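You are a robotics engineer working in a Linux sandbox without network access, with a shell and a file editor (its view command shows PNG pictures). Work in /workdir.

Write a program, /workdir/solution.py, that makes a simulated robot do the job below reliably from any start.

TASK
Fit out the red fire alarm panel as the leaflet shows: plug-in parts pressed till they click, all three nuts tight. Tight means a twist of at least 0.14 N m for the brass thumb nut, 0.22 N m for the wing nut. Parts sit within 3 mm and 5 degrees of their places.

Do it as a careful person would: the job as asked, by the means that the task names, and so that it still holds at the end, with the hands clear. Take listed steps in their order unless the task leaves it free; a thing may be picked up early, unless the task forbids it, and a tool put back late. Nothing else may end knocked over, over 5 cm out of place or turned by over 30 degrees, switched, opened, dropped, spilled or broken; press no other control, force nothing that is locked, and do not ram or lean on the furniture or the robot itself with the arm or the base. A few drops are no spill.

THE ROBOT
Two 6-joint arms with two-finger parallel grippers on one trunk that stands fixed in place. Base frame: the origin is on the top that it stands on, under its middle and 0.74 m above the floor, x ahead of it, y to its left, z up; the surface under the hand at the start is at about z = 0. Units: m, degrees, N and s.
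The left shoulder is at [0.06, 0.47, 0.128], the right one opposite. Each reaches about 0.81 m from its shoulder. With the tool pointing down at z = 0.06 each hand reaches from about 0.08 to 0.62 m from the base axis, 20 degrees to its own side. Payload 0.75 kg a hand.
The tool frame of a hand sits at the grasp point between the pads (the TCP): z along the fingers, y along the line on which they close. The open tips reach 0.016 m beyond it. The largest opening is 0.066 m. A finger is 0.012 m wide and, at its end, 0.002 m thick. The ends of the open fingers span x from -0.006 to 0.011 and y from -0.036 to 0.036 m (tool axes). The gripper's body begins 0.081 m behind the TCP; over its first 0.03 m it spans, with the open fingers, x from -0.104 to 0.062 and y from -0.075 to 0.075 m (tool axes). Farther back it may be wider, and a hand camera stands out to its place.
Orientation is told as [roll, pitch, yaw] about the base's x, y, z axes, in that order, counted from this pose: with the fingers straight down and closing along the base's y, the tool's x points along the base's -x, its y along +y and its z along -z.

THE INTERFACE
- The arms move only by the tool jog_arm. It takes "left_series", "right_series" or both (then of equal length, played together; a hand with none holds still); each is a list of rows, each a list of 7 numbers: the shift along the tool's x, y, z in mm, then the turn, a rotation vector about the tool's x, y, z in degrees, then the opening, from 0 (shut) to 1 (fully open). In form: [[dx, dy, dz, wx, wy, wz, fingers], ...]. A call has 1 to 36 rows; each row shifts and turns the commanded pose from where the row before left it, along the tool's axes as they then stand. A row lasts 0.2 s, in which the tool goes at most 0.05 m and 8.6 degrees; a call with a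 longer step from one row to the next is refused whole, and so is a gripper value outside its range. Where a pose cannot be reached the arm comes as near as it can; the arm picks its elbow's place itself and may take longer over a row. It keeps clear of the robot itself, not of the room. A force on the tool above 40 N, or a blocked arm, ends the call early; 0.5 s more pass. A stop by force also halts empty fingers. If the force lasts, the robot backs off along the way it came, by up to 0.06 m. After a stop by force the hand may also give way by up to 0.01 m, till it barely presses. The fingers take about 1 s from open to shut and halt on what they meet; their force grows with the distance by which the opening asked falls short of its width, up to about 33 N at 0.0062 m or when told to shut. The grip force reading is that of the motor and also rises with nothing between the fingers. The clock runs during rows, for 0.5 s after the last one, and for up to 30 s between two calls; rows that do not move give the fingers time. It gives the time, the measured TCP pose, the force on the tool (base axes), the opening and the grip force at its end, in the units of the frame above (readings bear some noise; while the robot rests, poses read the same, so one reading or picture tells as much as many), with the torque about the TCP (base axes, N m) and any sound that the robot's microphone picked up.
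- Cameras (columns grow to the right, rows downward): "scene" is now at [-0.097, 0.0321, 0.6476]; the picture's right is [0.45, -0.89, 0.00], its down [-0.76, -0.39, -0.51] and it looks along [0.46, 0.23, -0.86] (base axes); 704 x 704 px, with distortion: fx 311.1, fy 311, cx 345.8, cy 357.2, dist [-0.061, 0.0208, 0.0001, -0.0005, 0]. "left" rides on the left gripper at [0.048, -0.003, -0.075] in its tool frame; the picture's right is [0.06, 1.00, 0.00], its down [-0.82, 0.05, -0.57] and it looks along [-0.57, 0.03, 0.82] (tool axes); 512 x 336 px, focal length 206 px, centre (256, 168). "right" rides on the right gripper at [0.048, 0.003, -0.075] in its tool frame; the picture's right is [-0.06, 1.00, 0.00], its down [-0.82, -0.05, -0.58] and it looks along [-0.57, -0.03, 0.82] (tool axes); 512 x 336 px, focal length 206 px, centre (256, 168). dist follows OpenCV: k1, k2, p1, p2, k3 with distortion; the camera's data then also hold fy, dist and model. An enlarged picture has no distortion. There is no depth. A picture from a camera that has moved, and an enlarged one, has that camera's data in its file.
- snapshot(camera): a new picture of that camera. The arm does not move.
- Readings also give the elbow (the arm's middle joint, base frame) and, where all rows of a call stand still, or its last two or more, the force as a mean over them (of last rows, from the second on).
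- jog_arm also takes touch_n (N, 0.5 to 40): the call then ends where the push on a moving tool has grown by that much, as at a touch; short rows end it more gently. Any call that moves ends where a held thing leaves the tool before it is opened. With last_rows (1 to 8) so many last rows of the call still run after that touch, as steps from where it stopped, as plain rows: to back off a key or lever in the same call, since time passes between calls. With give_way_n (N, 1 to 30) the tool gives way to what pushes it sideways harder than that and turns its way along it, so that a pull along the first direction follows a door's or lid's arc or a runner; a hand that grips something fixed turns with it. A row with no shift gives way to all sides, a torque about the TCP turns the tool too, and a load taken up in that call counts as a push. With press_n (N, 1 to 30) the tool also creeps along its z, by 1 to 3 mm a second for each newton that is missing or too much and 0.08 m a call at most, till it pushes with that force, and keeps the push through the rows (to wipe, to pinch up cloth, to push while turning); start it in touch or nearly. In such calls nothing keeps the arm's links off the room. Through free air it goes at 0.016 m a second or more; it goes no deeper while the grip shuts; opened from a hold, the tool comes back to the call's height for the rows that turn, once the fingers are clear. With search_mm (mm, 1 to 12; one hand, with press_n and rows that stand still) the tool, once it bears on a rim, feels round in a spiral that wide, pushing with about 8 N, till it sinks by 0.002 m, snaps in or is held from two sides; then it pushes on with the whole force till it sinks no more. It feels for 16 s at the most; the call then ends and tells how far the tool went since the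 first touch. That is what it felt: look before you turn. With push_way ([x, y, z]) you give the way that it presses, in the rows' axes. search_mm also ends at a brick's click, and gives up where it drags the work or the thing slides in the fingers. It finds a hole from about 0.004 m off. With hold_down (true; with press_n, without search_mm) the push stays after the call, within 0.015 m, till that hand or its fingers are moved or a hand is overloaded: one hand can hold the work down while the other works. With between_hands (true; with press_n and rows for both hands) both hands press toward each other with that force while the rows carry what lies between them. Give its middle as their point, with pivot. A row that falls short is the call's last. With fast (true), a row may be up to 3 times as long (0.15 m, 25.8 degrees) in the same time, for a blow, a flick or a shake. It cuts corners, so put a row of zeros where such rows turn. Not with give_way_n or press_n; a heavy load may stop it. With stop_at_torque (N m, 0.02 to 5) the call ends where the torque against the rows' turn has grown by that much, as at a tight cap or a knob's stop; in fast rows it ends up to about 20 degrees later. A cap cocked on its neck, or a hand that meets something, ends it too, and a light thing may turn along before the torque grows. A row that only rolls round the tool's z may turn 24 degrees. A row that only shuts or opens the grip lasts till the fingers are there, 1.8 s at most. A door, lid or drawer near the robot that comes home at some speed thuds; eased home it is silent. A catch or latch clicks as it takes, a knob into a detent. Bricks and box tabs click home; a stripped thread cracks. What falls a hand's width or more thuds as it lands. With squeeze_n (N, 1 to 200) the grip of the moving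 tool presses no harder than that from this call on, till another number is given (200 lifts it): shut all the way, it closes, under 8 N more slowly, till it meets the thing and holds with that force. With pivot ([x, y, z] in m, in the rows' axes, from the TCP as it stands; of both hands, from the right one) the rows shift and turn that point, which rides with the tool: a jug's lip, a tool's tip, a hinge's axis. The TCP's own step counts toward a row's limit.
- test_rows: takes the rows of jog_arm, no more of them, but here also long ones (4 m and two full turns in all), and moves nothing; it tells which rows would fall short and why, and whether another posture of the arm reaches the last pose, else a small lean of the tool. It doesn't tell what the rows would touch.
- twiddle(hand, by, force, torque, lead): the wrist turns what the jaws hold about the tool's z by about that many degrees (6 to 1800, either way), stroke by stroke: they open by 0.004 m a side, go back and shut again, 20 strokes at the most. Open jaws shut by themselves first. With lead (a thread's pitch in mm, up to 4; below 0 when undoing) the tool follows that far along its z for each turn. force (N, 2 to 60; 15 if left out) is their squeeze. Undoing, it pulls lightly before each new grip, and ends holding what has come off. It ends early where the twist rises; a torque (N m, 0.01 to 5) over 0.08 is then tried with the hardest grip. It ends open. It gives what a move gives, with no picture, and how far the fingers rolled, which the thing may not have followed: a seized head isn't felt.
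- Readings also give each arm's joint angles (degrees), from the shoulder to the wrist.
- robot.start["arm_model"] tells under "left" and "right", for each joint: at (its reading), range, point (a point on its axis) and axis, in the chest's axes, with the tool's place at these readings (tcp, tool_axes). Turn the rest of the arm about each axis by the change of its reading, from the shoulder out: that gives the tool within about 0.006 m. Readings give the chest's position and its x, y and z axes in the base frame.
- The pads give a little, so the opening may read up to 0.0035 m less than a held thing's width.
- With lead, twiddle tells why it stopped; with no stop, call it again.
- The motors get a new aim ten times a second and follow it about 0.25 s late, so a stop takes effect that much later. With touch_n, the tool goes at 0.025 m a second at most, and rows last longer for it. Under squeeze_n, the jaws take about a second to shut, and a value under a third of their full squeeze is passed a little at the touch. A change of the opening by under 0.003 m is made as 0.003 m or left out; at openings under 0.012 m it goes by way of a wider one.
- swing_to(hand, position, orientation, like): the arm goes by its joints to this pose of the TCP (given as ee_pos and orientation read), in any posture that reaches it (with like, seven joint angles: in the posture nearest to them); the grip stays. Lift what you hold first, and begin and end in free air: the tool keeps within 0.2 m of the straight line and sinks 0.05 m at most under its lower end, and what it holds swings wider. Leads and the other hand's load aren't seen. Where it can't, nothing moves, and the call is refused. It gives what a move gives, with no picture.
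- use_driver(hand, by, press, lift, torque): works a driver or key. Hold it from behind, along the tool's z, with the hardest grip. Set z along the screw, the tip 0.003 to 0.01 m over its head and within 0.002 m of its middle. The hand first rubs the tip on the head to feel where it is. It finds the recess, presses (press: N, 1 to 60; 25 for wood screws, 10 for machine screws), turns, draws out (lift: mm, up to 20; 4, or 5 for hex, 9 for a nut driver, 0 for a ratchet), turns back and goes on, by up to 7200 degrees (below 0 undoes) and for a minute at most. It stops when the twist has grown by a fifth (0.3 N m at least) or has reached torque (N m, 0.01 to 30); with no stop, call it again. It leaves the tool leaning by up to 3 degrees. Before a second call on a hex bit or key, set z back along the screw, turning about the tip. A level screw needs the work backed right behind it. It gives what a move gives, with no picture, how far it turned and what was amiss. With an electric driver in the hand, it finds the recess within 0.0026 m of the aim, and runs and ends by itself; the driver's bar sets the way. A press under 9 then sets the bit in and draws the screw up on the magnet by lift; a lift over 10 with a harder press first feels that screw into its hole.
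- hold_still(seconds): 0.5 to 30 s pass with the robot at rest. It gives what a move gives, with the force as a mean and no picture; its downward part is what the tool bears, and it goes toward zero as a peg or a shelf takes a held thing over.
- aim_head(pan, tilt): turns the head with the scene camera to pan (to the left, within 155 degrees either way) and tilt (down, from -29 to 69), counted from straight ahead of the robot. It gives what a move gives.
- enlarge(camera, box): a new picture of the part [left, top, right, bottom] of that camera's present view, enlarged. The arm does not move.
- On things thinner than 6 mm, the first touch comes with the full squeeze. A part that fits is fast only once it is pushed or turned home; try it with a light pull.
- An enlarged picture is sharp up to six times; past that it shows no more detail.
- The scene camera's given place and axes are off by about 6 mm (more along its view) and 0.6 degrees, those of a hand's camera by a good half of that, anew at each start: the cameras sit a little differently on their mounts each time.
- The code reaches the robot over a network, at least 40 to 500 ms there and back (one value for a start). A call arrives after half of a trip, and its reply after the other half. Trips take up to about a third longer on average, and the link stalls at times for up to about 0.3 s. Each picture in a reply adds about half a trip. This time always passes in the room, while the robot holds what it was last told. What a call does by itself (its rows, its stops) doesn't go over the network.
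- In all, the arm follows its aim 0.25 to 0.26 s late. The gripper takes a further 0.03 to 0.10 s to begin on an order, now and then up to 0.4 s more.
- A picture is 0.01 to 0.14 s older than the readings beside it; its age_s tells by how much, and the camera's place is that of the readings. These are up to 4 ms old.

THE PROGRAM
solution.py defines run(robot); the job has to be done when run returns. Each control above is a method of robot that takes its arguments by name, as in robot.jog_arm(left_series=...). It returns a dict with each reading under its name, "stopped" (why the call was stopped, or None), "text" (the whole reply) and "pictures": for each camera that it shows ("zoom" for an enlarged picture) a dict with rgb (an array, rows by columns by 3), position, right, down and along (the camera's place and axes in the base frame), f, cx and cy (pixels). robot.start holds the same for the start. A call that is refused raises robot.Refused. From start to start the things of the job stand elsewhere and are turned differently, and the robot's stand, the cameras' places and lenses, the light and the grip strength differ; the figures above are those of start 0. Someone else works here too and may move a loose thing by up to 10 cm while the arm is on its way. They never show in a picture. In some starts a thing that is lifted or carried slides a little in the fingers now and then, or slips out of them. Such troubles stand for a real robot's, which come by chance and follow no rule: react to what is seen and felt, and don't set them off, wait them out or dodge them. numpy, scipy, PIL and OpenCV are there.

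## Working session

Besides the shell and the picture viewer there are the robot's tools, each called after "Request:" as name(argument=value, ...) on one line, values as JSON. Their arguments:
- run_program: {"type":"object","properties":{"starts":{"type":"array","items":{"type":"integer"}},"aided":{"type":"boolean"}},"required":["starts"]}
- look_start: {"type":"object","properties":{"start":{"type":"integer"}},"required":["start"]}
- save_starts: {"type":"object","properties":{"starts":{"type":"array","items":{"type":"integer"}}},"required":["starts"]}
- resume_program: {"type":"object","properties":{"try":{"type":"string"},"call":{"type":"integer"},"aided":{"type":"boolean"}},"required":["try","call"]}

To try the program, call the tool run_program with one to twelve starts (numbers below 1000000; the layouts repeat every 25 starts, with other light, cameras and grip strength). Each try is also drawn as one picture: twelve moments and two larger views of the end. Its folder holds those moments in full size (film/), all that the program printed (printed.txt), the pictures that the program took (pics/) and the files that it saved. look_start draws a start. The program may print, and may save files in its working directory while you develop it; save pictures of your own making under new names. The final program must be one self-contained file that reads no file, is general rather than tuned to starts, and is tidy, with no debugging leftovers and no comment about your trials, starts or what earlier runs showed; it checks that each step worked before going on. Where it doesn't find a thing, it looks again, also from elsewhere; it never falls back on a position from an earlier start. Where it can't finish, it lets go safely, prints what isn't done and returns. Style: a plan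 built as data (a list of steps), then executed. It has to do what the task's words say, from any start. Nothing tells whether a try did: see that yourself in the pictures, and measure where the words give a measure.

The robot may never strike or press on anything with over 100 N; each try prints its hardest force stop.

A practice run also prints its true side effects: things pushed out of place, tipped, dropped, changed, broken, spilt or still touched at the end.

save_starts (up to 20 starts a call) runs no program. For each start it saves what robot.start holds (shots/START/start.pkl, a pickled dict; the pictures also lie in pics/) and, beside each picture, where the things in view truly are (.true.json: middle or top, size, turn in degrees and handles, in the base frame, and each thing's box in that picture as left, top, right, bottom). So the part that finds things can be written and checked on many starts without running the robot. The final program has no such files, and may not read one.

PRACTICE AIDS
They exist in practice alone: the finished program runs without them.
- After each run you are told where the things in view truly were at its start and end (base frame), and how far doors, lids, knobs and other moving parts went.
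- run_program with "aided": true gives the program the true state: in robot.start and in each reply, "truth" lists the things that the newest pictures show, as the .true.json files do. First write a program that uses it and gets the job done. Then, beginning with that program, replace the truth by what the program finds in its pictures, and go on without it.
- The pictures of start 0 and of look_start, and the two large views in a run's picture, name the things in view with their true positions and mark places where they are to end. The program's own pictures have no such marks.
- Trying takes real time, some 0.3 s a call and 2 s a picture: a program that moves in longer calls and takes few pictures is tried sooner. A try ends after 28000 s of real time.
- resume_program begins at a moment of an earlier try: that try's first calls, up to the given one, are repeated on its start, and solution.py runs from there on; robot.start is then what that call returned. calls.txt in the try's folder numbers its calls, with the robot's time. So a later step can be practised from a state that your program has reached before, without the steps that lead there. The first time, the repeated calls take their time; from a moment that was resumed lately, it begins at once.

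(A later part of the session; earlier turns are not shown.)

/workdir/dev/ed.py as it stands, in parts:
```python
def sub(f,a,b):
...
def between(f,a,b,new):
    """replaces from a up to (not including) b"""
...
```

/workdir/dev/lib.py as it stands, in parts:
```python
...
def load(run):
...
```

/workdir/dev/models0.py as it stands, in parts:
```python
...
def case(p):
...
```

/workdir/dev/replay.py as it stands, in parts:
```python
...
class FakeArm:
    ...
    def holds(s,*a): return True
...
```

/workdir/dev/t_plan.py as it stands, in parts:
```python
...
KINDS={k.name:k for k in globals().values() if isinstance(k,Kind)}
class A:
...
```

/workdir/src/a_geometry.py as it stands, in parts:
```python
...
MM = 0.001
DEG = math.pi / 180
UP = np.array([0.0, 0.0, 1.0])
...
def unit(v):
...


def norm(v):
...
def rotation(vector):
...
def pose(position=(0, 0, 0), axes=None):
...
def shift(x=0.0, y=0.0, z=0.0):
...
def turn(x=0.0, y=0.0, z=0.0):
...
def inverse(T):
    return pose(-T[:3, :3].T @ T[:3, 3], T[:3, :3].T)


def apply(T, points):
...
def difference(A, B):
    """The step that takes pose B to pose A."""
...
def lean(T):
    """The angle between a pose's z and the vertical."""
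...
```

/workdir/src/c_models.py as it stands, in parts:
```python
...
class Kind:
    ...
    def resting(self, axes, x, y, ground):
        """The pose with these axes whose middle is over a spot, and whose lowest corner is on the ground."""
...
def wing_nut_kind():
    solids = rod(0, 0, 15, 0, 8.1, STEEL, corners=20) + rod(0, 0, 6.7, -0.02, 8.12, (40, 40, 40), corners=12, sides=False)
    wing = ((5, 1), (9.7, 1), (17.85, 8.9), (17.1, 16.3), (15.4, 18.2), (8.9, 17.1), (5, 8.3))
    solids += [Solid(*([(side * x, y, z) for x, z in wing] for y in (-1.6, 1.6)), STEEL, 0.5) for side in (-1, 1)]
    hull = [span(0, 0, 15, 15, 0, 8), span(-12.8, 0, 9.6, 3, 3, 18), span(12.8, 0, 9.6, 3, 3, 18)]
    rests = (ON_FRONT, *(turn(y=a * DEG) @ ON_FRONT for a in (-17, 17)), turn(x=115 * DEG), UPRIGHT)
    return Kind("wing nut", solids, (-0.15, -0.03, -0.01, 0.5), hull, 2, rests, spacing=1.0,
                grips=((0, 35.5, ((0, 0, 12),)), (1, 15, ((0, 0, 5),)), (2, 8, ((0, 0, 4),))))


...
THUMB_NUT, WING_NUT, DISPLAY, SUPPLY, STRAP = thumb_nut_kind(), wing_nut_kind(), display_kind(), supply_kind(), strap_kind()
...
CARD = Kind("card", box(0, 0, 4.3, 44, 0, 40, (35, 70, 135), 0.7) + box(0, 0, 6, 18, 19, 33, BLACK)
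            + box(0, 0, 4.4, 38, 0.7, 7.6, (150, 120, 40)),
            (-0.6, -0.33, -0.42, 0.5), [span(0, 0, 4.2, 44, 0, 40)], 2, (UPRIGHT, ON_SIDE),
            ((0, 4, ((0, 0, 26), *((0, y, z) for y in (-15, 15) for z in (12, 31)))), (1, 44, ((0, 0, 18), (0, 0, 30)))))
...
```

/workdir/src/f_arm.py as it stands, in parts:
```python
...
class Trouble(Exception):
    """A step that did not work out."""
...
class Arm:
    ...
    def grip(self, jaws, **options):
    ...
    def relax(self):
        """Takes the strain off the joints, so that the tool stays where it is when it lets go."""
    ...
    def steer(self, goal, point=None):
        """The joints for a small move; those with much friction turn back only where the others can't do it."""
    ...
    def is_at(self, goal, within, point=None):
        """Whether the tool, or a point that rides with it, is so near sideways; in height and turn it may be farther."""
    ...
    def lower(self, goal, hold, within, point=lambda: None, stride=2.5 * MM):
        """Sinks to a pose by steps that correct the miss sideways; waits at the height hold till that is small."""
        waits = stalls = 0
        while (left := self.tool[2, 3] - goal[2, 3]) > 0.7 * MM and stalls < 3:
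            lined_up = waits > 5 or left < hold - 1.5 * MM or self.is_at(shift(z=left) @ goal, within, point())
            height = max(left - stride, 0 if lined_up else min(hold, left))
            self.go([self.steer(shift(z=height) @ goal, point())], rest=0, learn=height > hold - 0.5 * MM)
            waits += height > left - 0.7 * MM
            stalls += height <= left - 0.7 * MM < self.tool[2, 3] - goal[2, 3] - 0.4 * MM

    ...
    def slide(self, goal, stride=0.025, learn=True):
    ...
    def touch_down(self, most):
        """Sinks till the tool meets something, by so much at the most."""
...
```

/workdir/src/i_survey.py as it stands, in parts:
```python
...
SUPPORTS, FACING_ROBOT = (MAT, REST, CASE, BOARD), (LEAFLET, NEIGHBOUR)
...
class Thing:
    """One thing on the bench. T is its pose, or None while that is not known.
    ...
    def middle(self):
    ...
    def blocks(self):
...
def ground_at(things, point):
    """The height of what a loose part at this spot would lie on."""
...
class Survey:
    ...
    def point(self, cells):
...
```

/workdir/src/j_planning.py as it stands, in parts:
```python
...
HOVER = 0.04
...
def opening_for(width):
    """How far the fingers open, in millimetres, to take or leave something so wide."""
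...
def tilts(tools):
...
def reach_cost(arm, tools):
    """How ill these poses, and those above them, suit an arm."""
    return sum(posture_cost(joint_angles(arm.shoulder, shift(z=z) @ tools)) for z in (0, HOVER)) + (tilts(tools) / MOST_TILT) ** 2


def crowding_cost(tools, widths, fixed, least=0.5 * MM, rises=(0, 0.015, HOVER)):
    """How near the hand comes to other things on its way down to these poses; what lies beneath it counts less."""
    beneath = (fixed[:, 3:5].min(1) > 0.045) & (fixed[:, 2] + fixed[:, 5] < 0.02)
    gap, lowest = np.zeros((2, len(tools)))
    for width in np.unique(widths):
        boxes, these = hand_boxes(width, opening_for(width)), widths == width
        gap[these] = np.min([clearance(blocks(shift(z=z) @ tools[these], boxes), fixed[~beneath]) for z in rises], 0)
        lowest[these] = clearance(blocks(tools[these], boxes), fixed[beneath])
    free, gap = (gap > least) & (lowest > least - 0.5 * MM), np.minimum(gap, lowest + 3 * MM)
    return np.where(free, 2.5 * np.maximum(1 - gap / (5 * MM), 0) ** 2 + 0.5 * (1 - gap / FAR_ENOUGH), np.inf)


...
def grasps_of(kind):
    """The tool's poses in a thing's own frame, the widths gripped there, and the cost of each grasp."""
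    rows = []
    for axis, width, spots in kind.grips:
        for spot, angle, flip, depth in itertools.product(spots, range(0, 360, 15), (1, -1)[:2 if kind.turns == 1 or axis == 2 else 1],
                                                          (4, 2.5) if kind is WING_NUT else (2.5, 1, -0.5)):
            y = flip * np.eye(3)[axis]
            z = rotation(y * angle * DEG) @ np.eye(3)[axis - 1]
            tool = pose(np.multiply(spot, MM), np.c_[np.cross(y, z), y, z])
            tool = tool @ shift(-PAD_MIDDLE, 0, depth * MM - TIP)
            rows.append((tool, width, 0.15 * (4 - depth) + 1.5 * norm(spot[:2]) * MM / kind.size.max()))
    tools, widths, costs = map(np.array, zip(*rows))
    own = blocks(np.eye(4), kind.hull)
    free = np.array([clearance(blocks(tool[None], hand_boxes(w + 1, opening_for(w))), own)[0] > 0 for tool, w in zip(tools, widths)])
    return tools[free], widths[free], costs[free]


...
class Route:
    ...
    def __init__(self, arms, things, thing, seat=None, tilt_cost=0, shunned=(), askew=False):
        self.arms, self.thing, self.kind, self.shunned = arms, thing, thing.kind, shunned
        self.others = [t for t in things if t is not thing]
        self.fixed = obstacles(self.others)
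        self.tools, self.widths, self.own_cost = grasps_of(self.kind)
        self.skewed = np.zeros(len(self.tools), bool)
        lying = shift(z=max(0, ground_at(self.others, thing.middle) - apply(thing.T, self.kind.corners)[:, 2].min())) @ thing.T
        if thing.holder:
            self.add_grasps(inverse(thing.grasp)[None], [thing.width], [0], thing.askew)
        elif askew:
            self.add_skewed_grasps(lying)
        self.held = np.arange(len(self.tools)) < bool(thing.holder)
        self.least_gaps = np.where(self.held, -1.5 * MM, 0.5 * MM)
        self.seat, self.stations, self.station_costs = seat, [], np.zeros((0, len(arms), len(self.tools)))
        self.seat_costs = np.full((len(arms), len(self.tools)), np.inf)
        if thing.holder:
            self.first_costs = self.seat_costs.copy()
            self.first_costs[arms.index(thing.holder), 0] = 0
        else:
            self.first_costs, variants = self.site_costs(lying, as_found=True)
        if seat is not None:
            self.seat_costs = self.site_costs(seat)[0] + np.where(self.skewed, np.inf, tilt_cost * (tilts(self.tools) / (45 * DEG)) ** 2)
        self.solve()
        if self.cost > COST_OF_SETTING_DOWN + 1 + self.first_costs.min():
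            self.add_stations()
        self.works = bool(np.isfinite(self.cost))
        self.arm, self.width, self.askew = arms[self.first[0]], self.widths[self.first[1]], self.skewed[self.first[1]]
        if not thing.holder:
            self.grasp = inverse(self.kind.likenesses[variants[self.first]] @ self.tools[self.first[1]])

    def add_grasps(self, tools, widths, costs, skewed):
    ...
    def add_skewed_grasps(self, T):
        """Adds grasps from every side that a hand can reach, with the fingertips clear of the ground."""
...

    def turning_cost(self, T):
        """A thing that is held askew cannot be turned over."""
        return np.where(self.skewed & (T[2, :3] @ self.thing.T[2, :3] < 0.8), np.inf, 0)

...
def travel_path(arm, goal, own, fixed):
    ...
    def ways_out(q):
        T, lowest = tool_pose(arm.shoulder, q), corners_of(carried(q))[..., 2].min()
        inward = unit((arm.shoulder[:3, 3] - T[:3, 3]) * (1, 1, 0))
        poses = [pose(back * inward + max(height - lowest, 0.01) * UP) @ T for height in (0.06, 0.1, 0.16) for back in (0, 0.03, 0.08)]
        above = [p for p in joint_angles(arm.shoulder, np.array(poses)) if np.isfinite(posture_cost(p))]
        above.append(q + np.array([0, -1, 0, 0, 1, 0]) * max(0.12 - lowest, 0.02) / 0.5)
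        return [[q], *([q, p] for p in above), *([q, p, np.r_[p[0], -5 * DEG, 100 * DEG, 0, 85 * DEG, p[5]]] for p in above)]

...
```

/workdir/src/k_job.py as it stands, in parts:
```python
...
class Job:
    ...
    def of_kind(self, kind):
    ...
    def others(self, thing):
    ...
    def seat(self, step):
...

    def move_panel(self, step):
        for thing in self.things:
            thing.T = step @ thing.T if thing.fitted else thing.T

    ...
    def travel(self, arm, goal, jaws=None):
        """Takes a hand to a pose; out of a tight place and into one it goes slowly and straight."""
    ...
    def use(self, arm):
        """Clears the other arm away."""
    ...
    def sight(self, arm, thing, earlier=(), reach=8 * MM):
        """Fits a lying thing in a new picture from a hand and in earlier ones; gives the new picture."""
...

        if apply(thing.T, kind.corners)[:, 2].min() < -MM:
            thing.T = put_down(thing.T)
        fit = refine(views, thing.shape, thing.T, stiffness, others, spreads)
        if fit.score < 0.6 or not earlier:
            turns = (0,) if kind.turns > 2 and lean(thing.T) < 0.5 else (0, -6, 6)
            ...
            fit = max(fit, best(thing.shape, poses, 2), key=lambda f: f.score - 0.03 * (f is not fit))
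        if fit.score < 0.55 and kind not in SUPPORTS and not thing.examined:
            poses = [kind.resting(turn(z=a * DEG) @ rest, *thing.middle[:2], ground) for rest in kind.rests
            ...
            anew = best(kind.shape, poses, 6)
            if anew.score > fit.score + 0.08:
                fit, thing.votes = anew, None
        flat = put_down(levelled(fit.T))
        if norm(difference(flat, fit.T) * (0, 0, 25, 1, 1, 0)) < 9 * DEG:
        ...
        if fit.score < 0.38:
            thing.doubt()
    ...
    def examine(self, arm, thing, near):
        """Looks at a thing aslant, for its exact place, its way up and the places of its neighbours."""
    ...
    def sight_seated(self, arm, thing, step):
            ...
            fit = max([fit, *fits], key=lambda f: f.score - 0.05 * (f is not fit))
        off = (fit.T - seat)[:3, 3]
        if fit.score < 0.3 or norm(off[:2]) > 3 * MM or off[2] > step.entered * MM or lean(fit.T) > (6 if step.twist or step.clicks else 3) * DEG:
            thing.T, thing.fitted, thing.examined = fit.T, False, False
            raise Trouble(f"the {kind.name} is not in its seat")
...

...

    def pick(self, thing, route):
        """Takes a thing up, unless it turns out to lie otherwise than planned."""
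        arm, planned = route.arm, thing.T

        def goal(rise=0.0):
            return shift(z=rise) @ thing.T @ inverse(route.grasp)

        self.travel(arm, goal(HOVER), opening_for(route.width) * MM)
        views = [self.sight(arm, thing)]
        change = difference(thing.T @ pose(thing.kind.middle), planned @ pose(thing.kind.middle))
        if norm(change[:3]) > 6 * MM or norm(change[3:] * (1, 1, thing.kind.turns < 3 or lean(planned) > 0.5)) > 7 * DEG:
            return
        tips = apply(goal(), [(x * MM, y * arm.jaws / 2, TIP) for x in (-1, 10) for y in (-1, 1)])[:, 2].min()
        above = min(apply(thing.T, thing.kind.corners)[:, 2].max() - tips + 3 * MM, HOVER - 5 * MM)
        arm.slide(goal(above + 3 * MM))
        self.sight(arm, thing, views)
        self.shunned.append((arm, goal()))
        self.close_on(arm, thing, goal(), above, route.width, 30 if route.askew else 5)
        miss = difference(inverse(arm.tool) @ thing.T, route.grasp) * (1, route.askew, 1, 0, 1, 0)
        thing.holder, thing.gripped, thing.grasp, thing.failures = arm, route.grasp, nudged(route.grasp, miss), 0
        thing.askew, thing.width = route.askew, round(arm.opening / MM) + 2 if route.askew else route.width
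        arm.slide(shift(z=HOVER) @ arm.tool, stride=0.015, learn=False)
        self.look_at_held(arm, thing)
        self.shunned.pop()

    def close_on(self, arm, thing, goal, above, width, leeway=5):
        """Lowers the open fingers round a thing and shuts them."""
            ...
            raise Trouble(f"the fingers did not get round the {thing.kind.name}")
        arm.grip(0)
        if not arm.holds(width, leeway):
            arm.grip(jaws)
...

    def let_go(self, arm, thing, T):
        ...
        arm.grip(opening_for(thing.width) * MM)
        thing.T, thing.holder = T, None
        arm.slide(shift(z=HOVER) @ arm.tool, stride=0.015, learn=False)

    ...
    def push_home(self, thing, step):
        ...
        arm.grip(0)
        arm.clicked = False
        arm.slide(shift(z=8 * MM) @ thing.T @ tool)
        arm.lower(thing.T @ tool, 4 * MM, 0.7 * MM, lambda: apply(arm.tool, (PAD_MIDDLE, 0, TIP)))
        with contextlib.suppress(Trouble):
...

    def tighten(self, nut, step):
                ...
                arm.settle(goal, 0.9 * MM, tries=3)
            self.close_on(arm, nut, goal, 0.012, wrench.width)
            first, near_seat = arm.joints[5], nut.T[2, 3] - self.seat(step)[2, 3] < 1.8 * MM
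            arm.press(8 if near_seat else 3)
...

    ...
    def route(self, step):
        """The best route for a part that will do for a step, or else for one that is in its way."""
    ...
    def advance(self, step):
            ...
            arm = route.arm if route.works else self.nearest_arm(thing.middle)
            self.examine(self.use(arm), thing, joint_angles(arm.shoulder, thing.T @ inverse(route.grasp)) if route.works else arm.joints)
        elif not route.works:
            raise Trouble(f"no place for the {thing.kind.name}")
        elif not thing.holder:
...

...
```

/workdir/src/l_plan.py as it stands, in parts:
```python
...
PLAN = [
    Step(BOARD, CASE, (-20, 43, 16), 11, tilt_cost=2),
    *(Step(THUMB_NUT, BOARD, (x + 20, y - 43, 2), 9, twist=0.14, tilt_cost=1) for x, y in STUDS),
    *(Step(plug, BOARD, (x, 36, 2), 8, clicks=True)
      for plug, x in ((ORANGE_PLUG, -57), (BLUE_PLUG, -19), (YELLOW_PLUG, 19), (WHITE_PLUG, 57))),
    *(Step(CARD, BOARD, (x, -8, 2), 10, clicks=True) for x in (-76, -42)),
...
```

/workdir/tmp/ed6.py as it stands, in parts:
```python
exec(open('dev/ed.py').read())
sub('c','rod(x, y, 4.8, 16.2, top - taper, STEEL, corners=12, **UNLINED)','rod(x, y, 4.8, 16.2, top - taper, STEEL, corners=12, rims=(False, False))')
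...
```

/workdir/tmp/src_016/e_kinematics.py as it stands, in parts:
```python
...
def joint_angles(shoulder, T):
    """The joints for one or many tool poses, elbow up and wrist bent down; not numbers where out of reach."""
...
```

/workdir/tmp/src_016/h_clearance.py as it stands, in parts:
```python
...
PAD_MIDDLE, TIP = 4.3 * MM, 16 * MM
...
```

View /workdir/tmp/a.jpg

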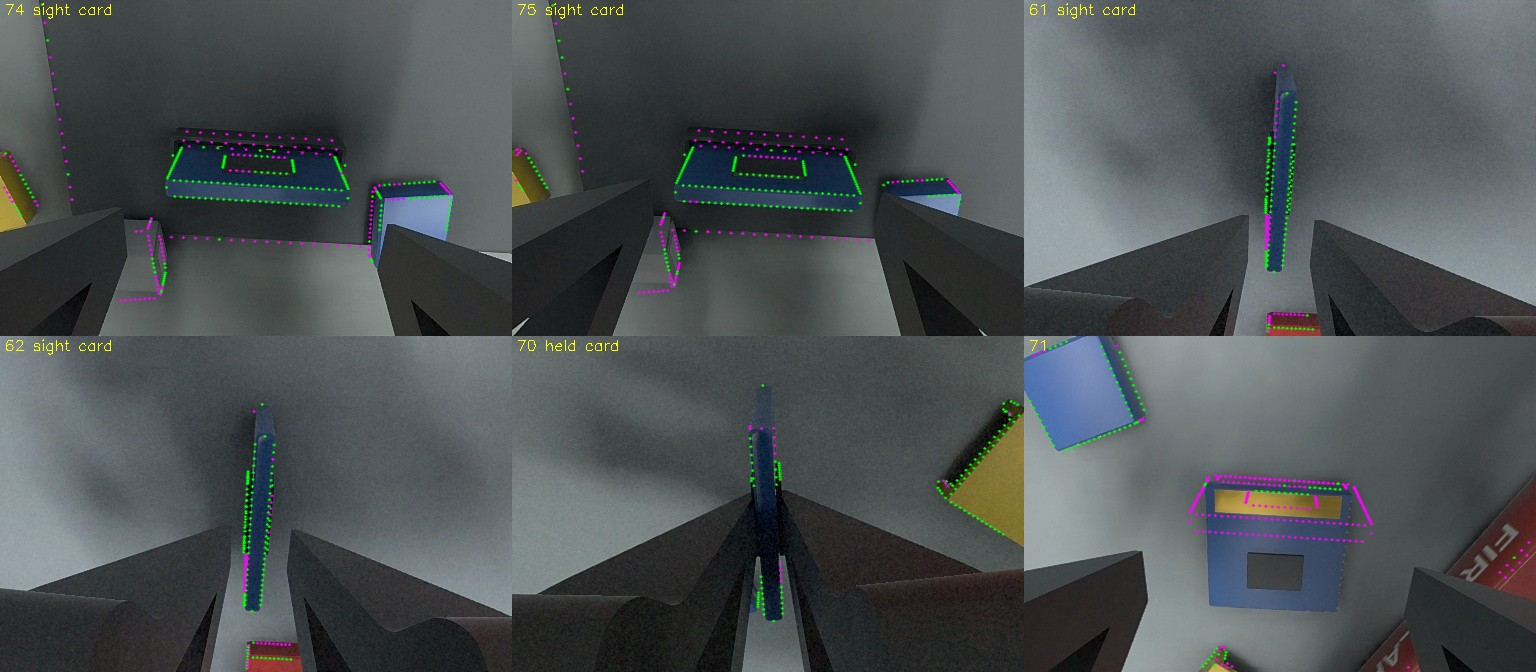

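```bash
cd /workdir && awk '/STEP 9 /{f=1} /TROUBLE/{if(f)exit} f' runs/017_start9/trace.txt | cut -c1-330 | grep -v "swing" | tail -6; echo; awk '/STEP 16 /{f=1} /STEP 19/{f=0} f' runs/017_start6/trace.txt | cut -c1-170 | grep -v "swing\| n=\|grip" | grep "STEP\|seated\|entered\|panel\|let go"; echo;  awk '/STEP 0 /{f=1} /STEP 7/{f=0} f' runs/017_start11/trace.txt | cut -c1-170 | grep -v "swing\| n=\|grip" | grep "STEP\|seated\|entered\|panel\|let go"; grep -h "seated" runs/017_start*/trace.txt | awk '{print}' | grep -v "lean \[0\.[0-4]\]" | cut -c1-120 | head -40
```

```text
   207s l n=5 d=[-0.8 -0.5 40.4] err=[-0.8 -0.5  0.4 -0.3  0.4 -0.1] F=[ -0.5   0.9 -10. ]   
  held #53 [0.64] [ 0.7  0.1 -0.8  0.3 -0.1 -0.1] o=18.9
 route relay l station  cost 4.5 w=20 cpu 31
 * set_down
   !! None [('left hand out of reach, approached as far as the arm can', "row 2 (row 2: the arm would meet the robot's body; short by 0.039 m and 0.0 degrees)")] [ 79.4 351.6  71.8] [-106.6   -6.6  141.5   14.8   85.5   15.9]
   210s l n=24 d=[-10.7  40.8  17.6] err=[-87.4 351.3  12.6  39.  -81.   40.4] F=[ -1.9 -10.   -6. ]   

STEP 16 battery 0.0266s
  panel #72 [(0.78, 208), (0.78, 125)] [-1.1 -0.6 -0.6 -0.  -0.1 -0. ]
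  panel #73 [(0.79, 416), (0.78, 278)] [ 0.1  0.1 -0.7 -0.1 -0.2 -0. ]
  entered h -0.7 tilt 0
  let go [-0.1 -0.1 -0.7 -0.8 -0.2 -0.8]
  panel #75 [(0.77, 429), (0.78, 332)] [ 0.2  0.4  0.4  0.1 -0.   0. ]
  seated #75 [0.78] [-0.   0.1 -0.3] -0.4 lean [0.2]
STEP 17 battery 0.0307s
  panel #81 [(0.77, 217), (0.73, 122)] [ 0.5 -0.4 -0.1 -0.1  0.   0. ]
  panel #82 [(0.8, 310), (0.76, 158)] [-0.1  0.1 -0.2 -0.1 -0.  -0. ]
  entered h -0.6 tilt 15
  let go [-0.3 -0.2 -0.6  0.4  0.3  0. ]
  panel #84 [(0.77, 253), (0.74, 153)] [ 0. -0.  0. -0. -0. -0.]
  seated #84 [0.8] [ 0.  -0.1  0. ] 0.2 lean [0.1]
STEP 18 strap 0.0350s
  panel #90 [(0.74, 225), (0.92, 52)] [-0.3  0.   0.2  0.2 -0.1  0.1]
  panel #91 [(0.75, 423), (0.88, 97)] [-0.1 -0.4 -0.2  0.1 -0.   0. ]
  entered h 0.9 tilt 2
  let go [0.8 0.1 0.9 0.1 0.1 0.1]
  panel #93 [(0.71, 303), (0.78, 113)] [-0.2  0.1  0.  -0.1 -0.  -0.1]
  seated #93 [0.83] [ 0.7 -0.   1.3] 0.1 lean [1.0]

STEP 0 circuit board 0.0109s
  panel #45 [(0.7, 343), (0.7, 216)] [ 0.2 -0.6  1.   0.  -0.   0.2]
  panel #46 [(0.67, 677), (0.64, 426)] [-0.1  0.3  0.2 -0.  -0.1  0.1]
  panel #48 [(0.72, 326), (0.73, 221)] [-0.   0.1 -0.1  0.  -0.  -0.1]
  panel #49 [(0.65, 651), (0.65, 424)] [-0.   0.2 -0.2  0.  -0.1  0.1]
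  panel #51 [(0.74, 314), (0.75, 222)] [-0.1  0.1  0.1  0.   0.  -0.1]
  panel #52 [(0.71, 635), (0.69, 421)] [ 0.  -0.2  0.2  0.  -0.   0. ]
  entered h -0.6 tilt 10
  let go [ 0.2  0.1 -0.6  0.4 -0.3 -0.3]
  panel #54 [(0.72, 426), (0.76, 249)] [ 0.2 -0.4 -0.  -0.   0.1 -0.2]
  seated #54 [0.68] [ 0.1  0.6 -0.5] -0.3 lean [0.6]
  seated #48 [0.79] [-0.1  0.  -0.7] -0.1 lean [1.2]
  seated #57 [0.8] [-0.1  0.1 -0.4] -0.1 lean [1.3]
  seated #66 [0.78] [-0.6  0.3  1.3] -0.4 lean [0.5]
  seated #48 [0.63] [-0.6  0.6  0.3] -0.0 lean [0.7]
  seated #48 [0.66] [-0.5  0.4 -0.1] -0.4 lean [0.6]
  seated #54 [0.68] [ 0.1  0.6 -0.5] -0.3 lean [0.6]
  seated #96 [0.82] [-0.3  0.4 -0.6] -0.0 lean [0.6]
  seated #61 [0.63] [ 0.1 -0.5  4.5] 0.5 lean [1.6]
  seated #78 [0.86] [ 0.1 -0.2  2.3] -0.0 lean [1.3]
  seated #69 [0.8] [-0.   0.2  0. ] -0.1 lean [1.7]
  seated #78 [0.65] [-0.  -0.   0.3] 0.6 lean [0.5]
  seated #87 [0.74] [-1.4 -0.   0.9] -0.1 lean [2.4]
  seated #66 [0.8] [ 0.2 -0.4  0.6] 0.1 lean [0.7]
  seated #93 [0.83] [ 0.7 -0.   1.3] 0.1 lean [1.0]
  seated #82 [0.66] [-0.  -0.3  4.5] 0.2 lean [1.4]
  seated #91 [0.52] [ 0.  -0.1  2.4] -1.4 lean [2.5]
  seated #104 [0.78] [0.  0.4 1.5] -0.0 lean [0.6]
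  seated #117 [0.36, 0.37, 0.36, 0.37] [ 0.9  0.1 -1.4] 0.4 lean [1.8, 1.8, 1.1, 1.4]
```

```bash
cd /workdir && cat src/i_survey.py
```

```text
# ---------------------------------------------------------------------------
# Finding things: pictures are laid onto a map of the bench, on which colour and edges tell where to look closer.
# ---------------------------------------------------------------------------

SUPPORTS, FACING_ROBOT = (MAT, REST, CASE, BOARD), (LEAFLET, NEIGHBOUR)
WORKPLACE_HALF_WIDTH = 0.57
ROBOT_BLOCKS = blocks(np.eye(4), spans([span(5, 0, 100, 100, 0, 15), span(-20, 0, 100, 66, 0, 250)]
                                       + [span(60, y, *size) for y in (-470, 470)
                                          for size in ((204, 130, 0, 12), (130, 204, 0, 12), (124, 124, 0, 100))]))


class Thing:
    """One thing on the bench. T is its pose, or None while that is not known.

    While a hand holds it, grasp is its pose in the tool's frame, and gripped that pose as it was planned."""

    def __init__(self, kind):
        self.kind, self.T = kind, None
        self.votes, self.examined, self.fitted, self.secured = None, False, False, False
        self.holder, self.grasp, self.gripped, self.width, self.askew = None, None, None, 0, False
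        self.last_seen, self.misses, self.failures = None, [], 0

    def doubt(self):
        """It was not seen where it should be: it is looked at once more if it had been examined, else sought."""
        if not self.examined:
            self.misses.append(self.middle)
            self.last_seen, self.T = self.T, None
        self.examined = False

    @property
    def shape(self):
        """A block's marks count once it is known which way up it is."""
        return self.kind.shape if self.kind.marked and self.votes is None else self.kind.close

    @property
    def middle(self):
        return apply(self.T, self.kind.middle)

    @property
    def body(self):
        return self.shape, self.T

    @property
    def blocks(self):
        return blocks(self.T, self.kind.hull)


def placed(things):
    return [thing for thing in things if thing.T is not None and not thing.holder]


def bodies_near(things, point, reach=0.07):
    return [t.body for t in placed(things) if norm(t.middle - point) < reach + norm(t.kind.size) / 2]


def ground_at(things, point):
    """The height of what a loose part at this spot would lie on."""
    levels = [0.0]
    for thing in placed(things):
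        if thing.kind in SUPPORTS and (np.abs(apply(inverse(thing.T), point)[:2]) < thing.kind.hull[0, 3:5]).all():
            levels.append(thing.T[2, 3] + 2 * thing.kind.hull[0, 5])
    return max(levels)


class Survey:
    CELL, LEVEL, CORNER, CELLS = 1.5 * MM, 0.01, np.array([-0.02, -0.64]), (489, 999)
    GOOD, FAIR, SURE = 0.33, 0.42, 0.52

    def __init__(self, views, things):
        self.views, self.things = views, things
        self.points = self.point(np.moveaxis(np.indices(self.CELLS, np.float32), 0, -1))
        self.source, margin = np.full(self.CELLS, -1, np.int8), np.zeros(self.CELLS, np.float32)
        tones = np.zeros((*self.CELLS, 3), np.float32)
        for i, view in enumerate(views):
            pixels = view.pixels(self.points)
            inside = np.minimum(pixels, np.array([view.width, view.height]) - 1 - pixels).min(2)
            better = (inside > margin) & (view.depth(self.points) > 0.03) & ~view.screened(pixels)
            tones[better], margin[better], self.source[better] = view.sample(view.tones, pixels)[better], inside[better], i
        self.seen = cv2.erode((self.source >= 0).astype(np.uint8), np.ones((5, 5))) > 0
        self.edges = edge_maps(tones, 0.012 + views[0].grain)
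        bare = self.seen & ~self.covered(placed(things)) & (np.abs(self.points[..., 0] - 0.3) < 0.25)
        self.bench = np.median(tones[bare if bare.any() else self.seen], axis=0)
        self.tints = self.tint(tones)

    def point(self, cells):
        flat = self.CORNER.astype(np.float32) + np.float32(self.CELL) * cells
        return np.concatenate([flat, np.full_like(flat[..., :1], self.LEVEL)], -1)

    def tint(self, tones):
        return (tones - self.bench) @ np.array([[1 / 3, 1, 0], [1 / 3, -1, 1], [1 / 3, 0, -1]], np.float32)

    def paint(self, outlines, filled):
        """The cells onto which the cameras see these sets of points."""
        result = np.zeros(self.CELLS, bool)
        for i, view in enumerate(self.views):
            mask, eye = np.zeros(self.CELLS, np.uint8), view.T[:3, 3]
            for points in outlines:
                flat = eye + (points - eye) * ((eye[2] - self.LEVEL) / np.maximum(eye[2] - points[:, 2:], 0.05))
                cells = np.rint((flat[:, :2] - self.CORNER) / self.CELL).astype(np.int32)
                if filled:
                    cv2.fillConvexPoly(mask, cv2.convexHull(cells[:, ::-1]), 1)
                else:
                    mask[tuple(cells[((cells >= 0) & (cells < self.CELLS)).all(1)].T)] = 1
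            result |= (self.source == i) & (mask if filled else cv2.dilate(mask, np.ones((4, 4)))).astype(bool)
        return result

    def covered(self, things):
        return self.paint(corners_of(np.vstack([ROBOT_BLOCKS, *(thing.blocks for thing in things)])), True)

    def enclosure(self, free):
        """How far each cell is ringed, at the distance of a small part's outline, by edges."""
        sides = []
        for k, edges in enumerate(self.edges):
            way = np.array([math.cos(k * math.pi / 8), math.sin(k * math.pi / 8)])

            def stroke(start, end):
                ends = (tuple(int(round(v)) for v in 11 + at) for at in (start, end))
                return cv2.line(np.zeros((23, 23), np.uint8), *ends, 1)

            along = stroke(3 * way[::-1] * (1, -1), 3 * way[::-1] * (-1, 1))[8:15, 8:15].astype(np.float32)
            edges = cv2.filter2D(edges * free, -1, along / along.sum())
            sides.append([cv2.dilate(edges, stroke(4 * sign * way, 10.5 * sign * way), borderValue=0) for sign in (-1, 1)])
        rings = [(sum(four) - np.maximum.reduce(four)) / 3 for four in (sides[k] + sides[k + 4] for k in range(4))]
        return cv2.GaussianBlur(np.maximum.reduce(rings), (0, 0), 2)

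    def oddness(self, free):
        """How much each cell differs from the bench, or from the flat thing, that lies beneath it."""
        zones, result = np.zeros(self.CELLS, np.int8), np.zeros(self.CELLS, np.float32)
        for i, thing in enumerate((t for t in placed(self.things) if t.kind in SUPPORTS), 1):
            zones[self.paint(corners_of(thing.blocks[:1]), True)] = i
        for i in np.unique(zones[free]):
            plain = zone = free & (zones == i)
            for limit in (0.3, 0.12, 0.12):
                share = cv2.blur(plain.astype(np.float32), (45, 45))[..., None] + 1e-4
                change = np.linalg.norm(self.tints - cv2.blur(self.tints * plain[..., None], (45, 45)) / share, axis=2)
                plain = zone & (change < limit)
            result[zone] = (change ** 4 / (change ** 4 + 0.11 ** 4))[zone]
        return result

    @staticmethod
    def likeness(kind, tints):
        leeway = np.array([kind.tint[3], *[0.06 + 0.17 * norm(kind.tint[1:3])] * 2], np.float32)
        return np.exp(-0.5 * (((tints - kind.tint[:3].astype(np.float32)) / leeway) ** 2).sum(-1))

    def cue(self, kind, free):
        """For each cell, how likely a thing of this kind is there, and for a flat one how it would be turned."""
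        alike, texture = self.likeness(kind, self.tints), np.maximum.reduce(self.edges)
        if kind.size.max() < CARD.size.max():
            unlined = ~self.paint([apply(t.T, t.kind.shape.points) for t in placed(self.things) if t.kind in SUPPORTS], False)
            odd = np.abs(cv2.GaussianBlur(alike * self.oddness(free & unlined), (0, 0), 6))
            return np.sqrt(odd) * (self.enclosure(free & unlined) + 0.01) * free, None
        if kind in (SUPPLY, DISPLAY, BATTERY, CARD):
            marks = np.sqrt(alike) * texture if kind in (SUPPLY, DISPLAY) else alike
            return cv2.GaussianBlur(marks * free, (0, 0), kind.size.max() / 5 / self.CELL) * free, None
        marks = np.where(free, texture if kind is LEAFLET else np.sqrt(alike), 0.3 * (kind is REST))
        coarse = cv2.resize(marks, None, fx=1 / 3, fy=1 / 3, interpolation=cv2.INTER_AREA)
        half = kind.size[:2] * (1, 2.8 if kind is LEAFLET else 1) / 2
        reach = int(norm(half + 0.02) / self.CELL / 3)
        grid = np.moveaxis(np.indices((2 * reach + 1,) * 2) - reach, 0, -1) * 3 * self.CELL
        yaws, matches = (np.arange(-98, -81, 4) if kind in FACING_ROBOT else np.arange(0, 180, 4)) * DEG, []
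        for yaw in yaws:
            beyond = (np.abs(grid @ turn(z=yaw)[:2, :2]) - half).max(2)
            template = (beyond < 0) - 1.0 * ((beyond > 0) & (beyond < 0.02))
            matches.append(cv2.filter2D(coarse, -1, template.astype(np.float32), borderType=cv2.BORDER_CONSTANT))
        return tuple(cv2.resize(m, self.CELLS[::-1], interpolation=cv2.INTER_NEAREST)
                     for m in (np.max(matches, 0), yaws[np.argmax(matches, 0)]))

    def best_views(self, point):
        return sorted(self.views, key=lambda v: -np.min([p := v.pixels(point), (v.width, v.height) - p]))

    def settle(self, kind, T, others):
        """Fits a thing from a rough pose; its score counts edges and colour."""
        radius = norm(kind.size) / 2
        views = self.best_views(apply(T, kind.middle))[:1 if radius < 0.1 else 2]
        tips = 4 * DEG if kind is BOARD or radius < 0.045 else 0.4 * DEG
        stiffness = doubt((0.01, 0.01, 6 * MM if kind is BOARD else 1.5 * MM), (tips, tips, 0.2))
        fit = refine(views, kind.shape, T, stiffness, others, (4, 2.2, 1.3) if radius < 0.06 else (9, 5, 2.5, 1.3))
        spots = apply(fit.T, kind.middle + kind.size * np.random.default_rng(0).uniform(-0.45, 0.45, (150, 3)))
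        pixels = views[0].pixels(spots)
        pixels = pixels[views[0].inside(pixels)]
        pixels = pixels[views[0].cast(pixels, [(kind.shape, fit.T), *others])[1] == 0]
        alike = self.likeness(kind, self.tint(views[0].sample(views[0].tones, pixels))) if len(pixels) > 20 else [0]
        fit.score *= min(1.0, float(np.percentile(alike, 75)) / 0.5) ** 0.5
        return fit

    def locate(self, kind, spot, view, rests, yaw=None):
        """The best fit of a thing near a spot of the map, lying in any of these ways."""
        others = [] if kind is CASE else bodies_near(self.things, spot)
        radius, poses = norm(kind.size) / 2, []
        for rest in rests:
            ground = 8 * MM if kind is BOARD else 0 if yaw is not None else ground_at(self.things, spot)
            height = apply(kind.resting(rest, 0, 0, ground), kind.middle)[2]
            x, y, _ = view.on_level(view.pixels(spot), min(height, 0.015) if kind in SUPPORTS else height)
            whole = 360 / max(kind.turns if abs(rest[2, 2]) > 0.9 else 1, 2 if kind.marked or kind in FACING_ROBOT else 1)
            if yaw is None:
                yaws = np.arange(0, whole, 15 if radius < 0.03 else 10) * DEG
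            else:
                yaws = yaw + np.add.outer(np.arange(0, whole, 180), (-3, 0, 3)).ravel() * DEG
            poses += [kind.resting(turn(z=a) @ rest, x, y, ground) for a in yaws]
        reach = min(12 * MM + 0.3 * radius, 0.03)
        starts = search(view, kind.shape, poses, reach, others, max(0.9 * MM, radius / 40), keep=4 if yaw is None else 2)
        starts = [T for score, T in starts if score > 0.8 * starts[0][0]]
        if kind is BOARD:
            starts = [T @ turn(y=a * DEG) for T in starts[:1] for a in (0, 7, -7)] + starts[1:]
        return max((self.settle(kind, T, others) for T in starts), key=lambda f: f.score, default=Fit(None))

    def confirm(self, thing):
        """Checks that a thing is still about where it was; forgets its place if it is not."""
        kind, view, T, thing.T = thing.kind, self.best_views(thing.middle)[0], thing.T, None
        others = [] if kind in SUPPORTS else bodies_near(self.things, T[:3, 3])
        starts = search(view, kind.shape, [T], 5 * MM + 0.06 * kind.size.max(), others, 1.2 * MM, keep=1)
        fit = self.settle(kind, starts[0][1], others) if starts else Fit(None)
        thing.T, thing.last_seen = fit.T if fit.score > self.GOOD else None, T

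    def spots(self, kind, anywhere):
        """Where to look for a thing of this kind, the likeliest first: (point, view, yaw)."""
        beneath = () if kind in SUPPORTS else SUPPORTS if anywhere else (MAT, REST)
        free = self.seen & ~self.covered([t for t in placed(self.things) if t.kind not in beneath])
        for centre in [t for t in placed(self.things) if t.kind in (CASE, LEAFLET) and kind is not NEIGHBOUR][-1:]:
            free &= np.abs(self.points[..., 1] - centre.T[1, 3]) < WORKPLACE_HALF_WIDTH
        cue, yaws = self.cue(kind, free)
        apart = int(np.clip(0.3 * kind.size.max(), 0.012, 0.035) / self.CELL)
        if yaws is None:
            cue = cue * (cue == cv2.dilate(cue, np.ones((apart, apart))))
        while cue.max() > 0:
            cell = np.unravel_index(cue.argmax(), cue.shape)
            cv2.circle(cue, (int(cell[1]), int(cell[0])), apart, 0, -1)
            yield self.points[cell].astype(float), self.views[self.source[cell]], None if yaws is None else yaws[cell]

    def find(self, thing, least_score, anywhere=False):
        """Looks for a thing where and how it mostly lies, or else in every way."""
        kind, best = thing.kind, Fit(None, least_score)
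        enough = self.FAIR if kind in (*SUPPORTS, NEIGHBOUR) else self.SURE
        rests = kind.rests if anywhere or kind in (THUMB_NUT, WING_NUT) else kind.rests[:1]
        for spot, view, yaw in itertools.islice(self.spots(kind, anywhere), 9 if anywhere else 5):
            fit = self.locate(kind, spot, view, rests, yaw)
            if fit.score > best.score:
                middle = apply(fit.T, kind.middle)
                fit.score -= 0.08 * sum(norm(p - middle) < 0.014 for p in thing.misses)
                taken = any(norm(t.middle - middle) < 0.012 for t in placed(self.things) if t.kind not in SUPPORTS)
                best = fit if fit.score > best.score and not taken else best
            if best.T is not None and best.score > enough:
                break
        thing.T, thing.votes, thing.examined = best.T, None, False
```

```bash
cd /workdir && cat dev/ed.py && cat > tmp/e1.py <<'E'
exec(open('dev/ed.py').read())
sub('a','    return pose(-T[:3, :3].T @ T[:3, 3], T[:3, :3].T)\n','''    return np.linalg.inv(T)


def raised(tools, rise):
    """Poses of the tool, moved up by so much within the plane of its pads."""
    way, result = UP - tools[..., 2:3, 1] * tools[..., :3, 1], tools.copy()
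    result[..., :3, 3] += rise * way / np.maximum(way[..., 2:], 0.3)
    return result
''')
sub('c','grips=((0, 35.5, ((0, 0, 12),)), (1, 15, ((0, 0, 5),)), (2, 8, ((0, 0, 4),))))','grips=((0, 35.5, ((0, 0, 12),)), (1, 15, ((0, 0, 5),))))')
sub('f','self.is_at(shift(z=left) @ goal, within, point())','self.is_at(raised(goal, left), within, point())')
sub('f','self.steer(shift(z=height) @ goal, point())','self.steer(raised(goal, height), point())')
sub('j','blocks(shift(z=z) @ tools[these], boxes)','blocks(raised(tools[these], z), boxes)')
sub('j','joint_angles(arm.shoulder, shift(z=z) @ tools)) for z in (0, HOVER))','joint_angles(arm.shoulder, raised(tools, z))) for z in (0, HOVER))')
sub('j','0.15 * (4 - depth) + 1.5 * norm(spot[:2]) * MM / kind.size.max()','0.15 * (4 - depth) + 1.5 * (norm(spot[:2]) * MM / kind.size.max() + (width < 6))')
sub('j','''        elif askew:
            self.add_skewed_grasps(lying)
''','''        elif askew:
            self.add_skewed_grasps(lying)
        if not thing.holder and self.kind is WING_NUT and abs(lying[2, 0]) > 0.07:
            self.add_level_grasps(lying)
''')
sub('j','''    def turning_cost(self, T):''','''    def add_level_grasps(self, T):
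        """Adds grasps for a wing nut that has rolled onto one wing: level, with the fingertips down on the ground."""
        across, ground = unit(np.cross(T[:3, 2], UP)), apply(T, self.kind.corners)[:, 2].min()
        for y, pitch in itertools.product((across, -across), np.arange(-48, 49, 8) * DEG):
            z = rotation(y * pitch) @ -UP
            tool = pose(axes=np.c_[np.cross(y, z), y, z])
            toe = apply(tool, (PAD_MIDDLE + np.clip(-20 * tool[2, 0], -5.7, 6) * MM, 0, TIP))
            tool[:3, 3] = np.r_[apply(T, (0, 0, 0.012))[:2], ground + 1.1 * MM] - toe
            self.add_grasps((inverse(T) @ tool)[None], [35.5], [0.8], False)

    def turning_cost(self, T):''')
sub('j','''        inward = unit((arm.shoulder[:3, 3] - T[:3, 3]) * (1, 1, 0))
        poses = [pose(back * inward + ''','''        inward = (arm.shoulder[:3, 3] - T[:3, 3]) * (1, 1, 0)
        easier = unit(inward) * np.sign(norm(inward) - 0.3)
        poses = [pose(back * easier + ''')
sub('k','if fit.score < 0.55 and kind not in SUPPORTS and not thing.examined:','if fit.score < (0.4 if thing.examined else 0.55) and kind not in SUPPORTS:')
sub('k','''            if anew.score > fit.score + 0.08:
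                fit, thing.votes = anew, None
''','''            if anew.score > fit.score + 0.08:
                fit, thing.votes, thing.examined = anew, None, False
''')
between('k','    def pick(self, thing, route):','        self.shunned.append((arm, goal()))','''    def pick(self, thing, route):
        """Takes a thing up, unless it turns out to lie otherwise than planned."""
        arm, planned = route.arm, thing.T

        def goal(rise=0.0):
            return raised(thing.T @ inverse(route.grasp), rise)

        def has_changed():
            change = difference(thing.T @ pose(thing.kind.middle), planned @ pose(thing.kind.middle))
            turned = change[3:] * (1, 1, thing.kind.turns < 3 or lean(planned) > 0.5)
            return not thing.examined or norm(change[:3]) > 6 * MM or norm(turned) > 7 * DEG

        self.travel(arm, goal(HOVER), opening_for(route.width) * MM)
        views = [self.sight(arm, thing)]
        if has_changed():
            return
        tips = apply(goal(), [(x * MM, y * arm.jaws / 2, TIP) for x in (-1, 10) for y in (-1, 1)])[:, 2].min()
        bottom, top = np.percentile(apply(thing.T, thing.kind.corners)[:, 2] - tips, (0, 100))
        above = min(top + 3 * MM, HOVER - 5 * MM)
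        arm.slide(goal(above + 3 * MM))
        self.sight(arm, thing, views)
        if has_changed():
            return
''')
sub('k','''        self.close_on(arm, thing, goal(), above, route.width, 30 if route.askew else 5)
''','''        self.reach_round(arm, thing, goal(), above)
        if bottom > -1.6 * MM and top < 0.02:
            arm.touch_down(2 * MM)
            arm.relax()
        self.close_on(arm, thing, route.width, 30 if route.askew else 5)
''')
between('k','    def close_on(self','        arm.grip(0)\n        if not arm.holds(width, leeway)','''    def reach_round(self, arm, thing, goal, above):
        """Lowers the open fingers round a thing."""
        arm.lower(goal, above, 1.1 * MM, stride=7 * MM)
        miss = difference(goal, arm.tool)[:3]
        if miss[2] < -2.5 * MM or (np.abs(miss @ goal[:3, :3]) > np.array([4, 3.5, 5]) * MM).any():
            raise Trouble(f"the fingers did not get round the {thing.kind.name}")

    def close_on(self, arm, thing, width, leeway=5):
        jaws = arm.jaws
''')
sub('k','''            self.close_on(arm, nut, goal, 0.012, wrench.width)
''','''            self.reach_round(arm, nut, goal, 0.012)
            self.close_on(arm, nut, wrench.width)
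''')
sub('k','''        thing.T, thing.holder = T, None
        arm.slide(shift(z=HOVER) @ arm.tool,''','''        thing.T, thing.holder = T, None
        arm.slide(raised(arm.tool, HOVER),''')
sub('k','''        off = (fit.T - seat)[:3, 3]
        if fit.score < 0.3 or norm(off[:2]) > 3 * MM or off[2] > step.entered * MM or lean(fit.T) > (6 if step.twist or step.clicks else 3) * DEG:
''','''        if fit.score < 0.3 or not self.sits(fit.T, step):
''')
sub('k','''    def move_panel(self, step):''','''    def sits(self, T, step):
        """Whether a part in this pose is in its seat, though it may not be home yet."""
        off = inverse(self.seat(step)) @ T
        square = step.twist or (off @ step.kind.likenesses)[:, 0, 0].max() > math.cos(6 * DEG)
        return square and norm(off[:2, 3]) < 3 * MM and off[2, 3] < step.entered * MM and lean(T) < (6 if step.twist or step.clicks else 3.5) * DEG

    def move_panel(self, step):''')
sub('k','''            self.examine(self.use(arm), thing, joint_angles(arm.shoulder, thing.T @ inverse(route.grasp)) if route.works else arm.joints)
''','''            self.examine(self.use(arm), thing, joint_angles(arm.shoulder, thing.T @ inverse(route.grasp)) if route.works else arm.joints)
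            thing.fitted = thing.kind is step.kind and thing.failures < 3 and self.sits(thing.T, step)
''')
E
python3 tmp/e1.py; sed -n 1,56p src/a_geometry.py | grep -n "UP\b\|^def" ; cat dev/t_plan.py
```

```text
def sub(f,a,b):
    f='/workdir/'+(f if '/' in f else __import__('glob').glob('src/'+f+'_*.py',root_dir='/workdir')[0]);s=open(f).read();assert s.count(a)==1,(f,a,s.count(a));open(f,'w').write(s.replace(a,b))
def between(f,a,b,new):
    """replaces from a up to (not including) b"""
    f='/workdir/'+(f if '/' in f else __import__('glob').glob('src/'+f+'_*.py',root_dir='/workdir')[0]);s=open(f).read();assert s.count(a)==1,(f,a,s.count(a));i=s.index(a);j=s.index(b,i+1) if b else len(s);open(f,'w').write(s[:i]+new+s[j:])
20:UP = np.array([0.0, 0.0, 1.0])
24:def unit(v):
29:def norm(v):
33:def rotation(vector):
37:def rotation_vector(matrix):
41:def pose(position=(0, 0, 0), axes=None):
49:def shift(x=0.0, y=0.0, z=0.0):
53:def turn(x=0.0, y=0.0, z=0.0):
exec(open('/workdir/dev/lib.py').read())
KINDS={k.name:k for k in globals().values() if isinstance(k,Kind)}
class A:
    def __init__(s,side,y): s.side=side;s.shoulder=shift(.06,y,.128);s.joints=joint_angles(s.shoulder,pose((.24,y*1.06,.3),TOOL_DOWN))
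for k in sys.argv[1:]:
    J=Job.__new__(Job);J.arms=[A('L',.47),A('R',-.47)];J.things=[];J.shunned=[]
    for n,T in pickle.load(open(f'/workdir/tmp/found{k}.pkl','rb')): t=Thing(KINDS[n]);t.T=T;t.examined=True;J.things.append(t)
    J.case=J.things[0];J.case.fitted=True;t0=time.time();s=f'{k}: '
    for st in PLAN:
        try:
            t1=time.time();r=J.route(st)
            if r.askew or r.thing.kind is not st.kind or r.cost>12: s+=f'{st.kind.name}: {r.thing.kind.name} {r.arm.side} askew={r.askew} w={r.width} tilt={tilts(r.thing.T@inverse(r.grasp))/DEG:.0f} c={r.cost:.0f} {time.time()-t1:.0f}s; '
            t=r.thing if r.thing.kind is st.kind else [t for t in J.of_kind(st.kind) if not t.fitted][0]
        except Trouble as e: s+=f'!!{e}; ';t=[t for t in J.of_kind(st.kind) if not t.fitted][0]
        t.T=J.seat(st);t.fitted=True
        try:
            if st.clicks: fingertip_on(J.arms,J.others(t),t)
            if st.twist: w=Wrench(J.arms,J.others(t),t);s+=f'[{(w.last-w.first)/DEG:.0f}]'
        except Trouble as e: s+=f'!!{e}; '
    print(s,f'{time.time()-t0:.0f}s',flush=True)
```

```bash
cd /workdir && cat > tmp/e2.py <<'E'
exec(open('dev/ed.py').read())
sub('k','if bottom > -1.6 * MM and top < 0.02:','if bottom > -1.6 * MM and thing.kind in (CARD, WING_NUT):')
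sub('k','''        arm.lower(goal, above, 1.1 * MM, stride=7 * MM)
        miss''','''        arm.clicked = False
        arm.lower(goal, above, 1.1 * MM, stride=7 * MM)
        miss''')
E
python3 tmp/e2.py; cat > tmp/t8.py <<'E'
exec(open('/workdir/dev/t_plan.py').read().split('for k in sys.argv')[0])
rng=np.random.default_rng(1)
def job(k,upto):
    J=Job.__new__(Job);J.arms=[A('L',.47),A('R',-.47)];J.things=[];J.shunned=[]
    for n,T in pickle.load(open(f'/workdir/tmp/found{k}.pkl','rb')): t=Thing(KINDS[n]);t.T=T;t.examined=True;J.things.append(t)
    J.case=J.things[0];J.case.fitted=True
    for st in PLAN[:upto]:
        t=[t for t in J.of_kind(st.kind) if not t.fitted][0];t.T=J.seat(st);t.fitted=True
    return J
def desc(r): return f"{r.arm.side} {'askew ' if r.askew else ''}w={r.width} tilt={tilts(r.thing.T@inverse(r.grasp))/DEG:.0f} c={r.cost:.1f} "+('seat' if r.station is None else 'UP' if r.station[2,2]>.9 else 'SIDE')
if __name__=='__main__':
  for k in range(12):
    J=job(k,19);t=J.of_kind(WING_NUT)[0];s=f'{k} at {t.middle.round(2)} x^z {t.T[2,0]:.2f} z^z {t.T[2,2]:.2f}: '+desc(J.route(PLAN[19]))
    for rest in WING_NUT.rests[1:4:2]:
        t.T=WING_NUT.resting(turn(z=rng.uniform(0,6.3))@rest,.17,0,ground_at(J.others(t),np.array([.17,0,0])))
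        try: s+=' | '+desc(J.route(PLAN[19]))
        except Trouble as e: s+=' | !!'
    print(s,flush=True)
E
python3 tmp/t8.py
```

```text
0 at [ 0.6  -0.    0.01] x^z 0.08 z^z 0.01: R askew w=34.0 tilt=41 c=27.5 SIDE | R askew w=38.0 tilt=14 c=10.9 SIDE | L w=35.5 tilt=10 c=6.9 SIDE
1 at [ 0.35 -0.19  0.01] x^z 0.01 z^z -0.00: R w=35.5 tilt=30 c=3.6 seat | L w=35.5 tilt=16 c=8.1 seat | L w=35.5 tilt=10 c=7.0 SIDE
2 at [ 0.16 -0.29  0.01] x^z 0.01 z^z 0.01: R w=35.5 tilt=30 c=8.6 SIDE | !! | L w=35.5 tilt=65 c=inf seat
3 at [0.21 0.01 0.01] x^z 0.01 z^z -0.37: L w=35.5 tilt=7 c=7.5 SIDE | L askew w=36.0 tilt=12 c=11.7 SIDE | L w=35.5 tilt=10 c=7.7 SIDE
4 at [ 0.51 -0.42  0.01] x^z 0.04 z^z -0.03: R w=35.5 tilt=32 c=4.8 seat | R w=35.5 tilt=32 c=9.3 seat | L w=35.5 tilt=10 c=7.4 SIDE
5 at [ 0.35 -0.43  0.01] x^z -0.02 z^z -0.05: R askew w=38.0 tilt=16 c=13.1 SIDE | L askew w=38.0 tilt=12 c=10.9 SIDE | L w=35.5 tilt=10 c=7.0 SIDE
6 at [ 0.31 -0.42  0.01] x^z 0.36 z^z 0.05: R w=35.5 tilt=34 c=3.3 seat | R askew w=36.0 tilt=12 c=10.8 SIDE | L w=35.5 tilt=10 c=7.1 SIDE
7 at [ 0.19 -0.21  0.01] x^z 0.00 z^z -0.02: L w=35.5 tilt=46 c=3.1 seat | L w=35.5 tilt=48 c=4.5 seat | L w=35.5 tilt=10 c=6.9 SIDE
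8 at [0.44 0.07 0.01] x^z 0.04 z^z 0.02: L w=35.5 tilt=2 c=6.3 SIDE | L w=35.5 tilt=24 c=6.9 seat | R w=35.5 tilt=20 c=8.0 SIDE
9 at [ 0.23 -0.1   0.01] x^z 0.01 z^z -0.38: R w=35.5 tilt=8 c=7.7 SIDE | L w=35.5 tilt=40 c=5.6 seat | R w=35.5 tilt=10 c=6.9 SIDE
10 at [ 0.5  -0.13  0.01] x^z -0.03 z^z -0.04: R w=35.5 tilt=13 c=7.1 SIDE | L askew w=36.0 tilt=12 c=11.3 SIDE | R w=35.5 tilt=10 c=7.4 SIDE
11 at [ 0.5  -0.18  0.01] x^z 0.03 z^z -0.46: R w=35.5 tilt=3 c=7.8 SIDE | L w=35.5 tilt=40 c=6.3 seat | L w=35.5 tilt=10 c=7.0 SIDE
```

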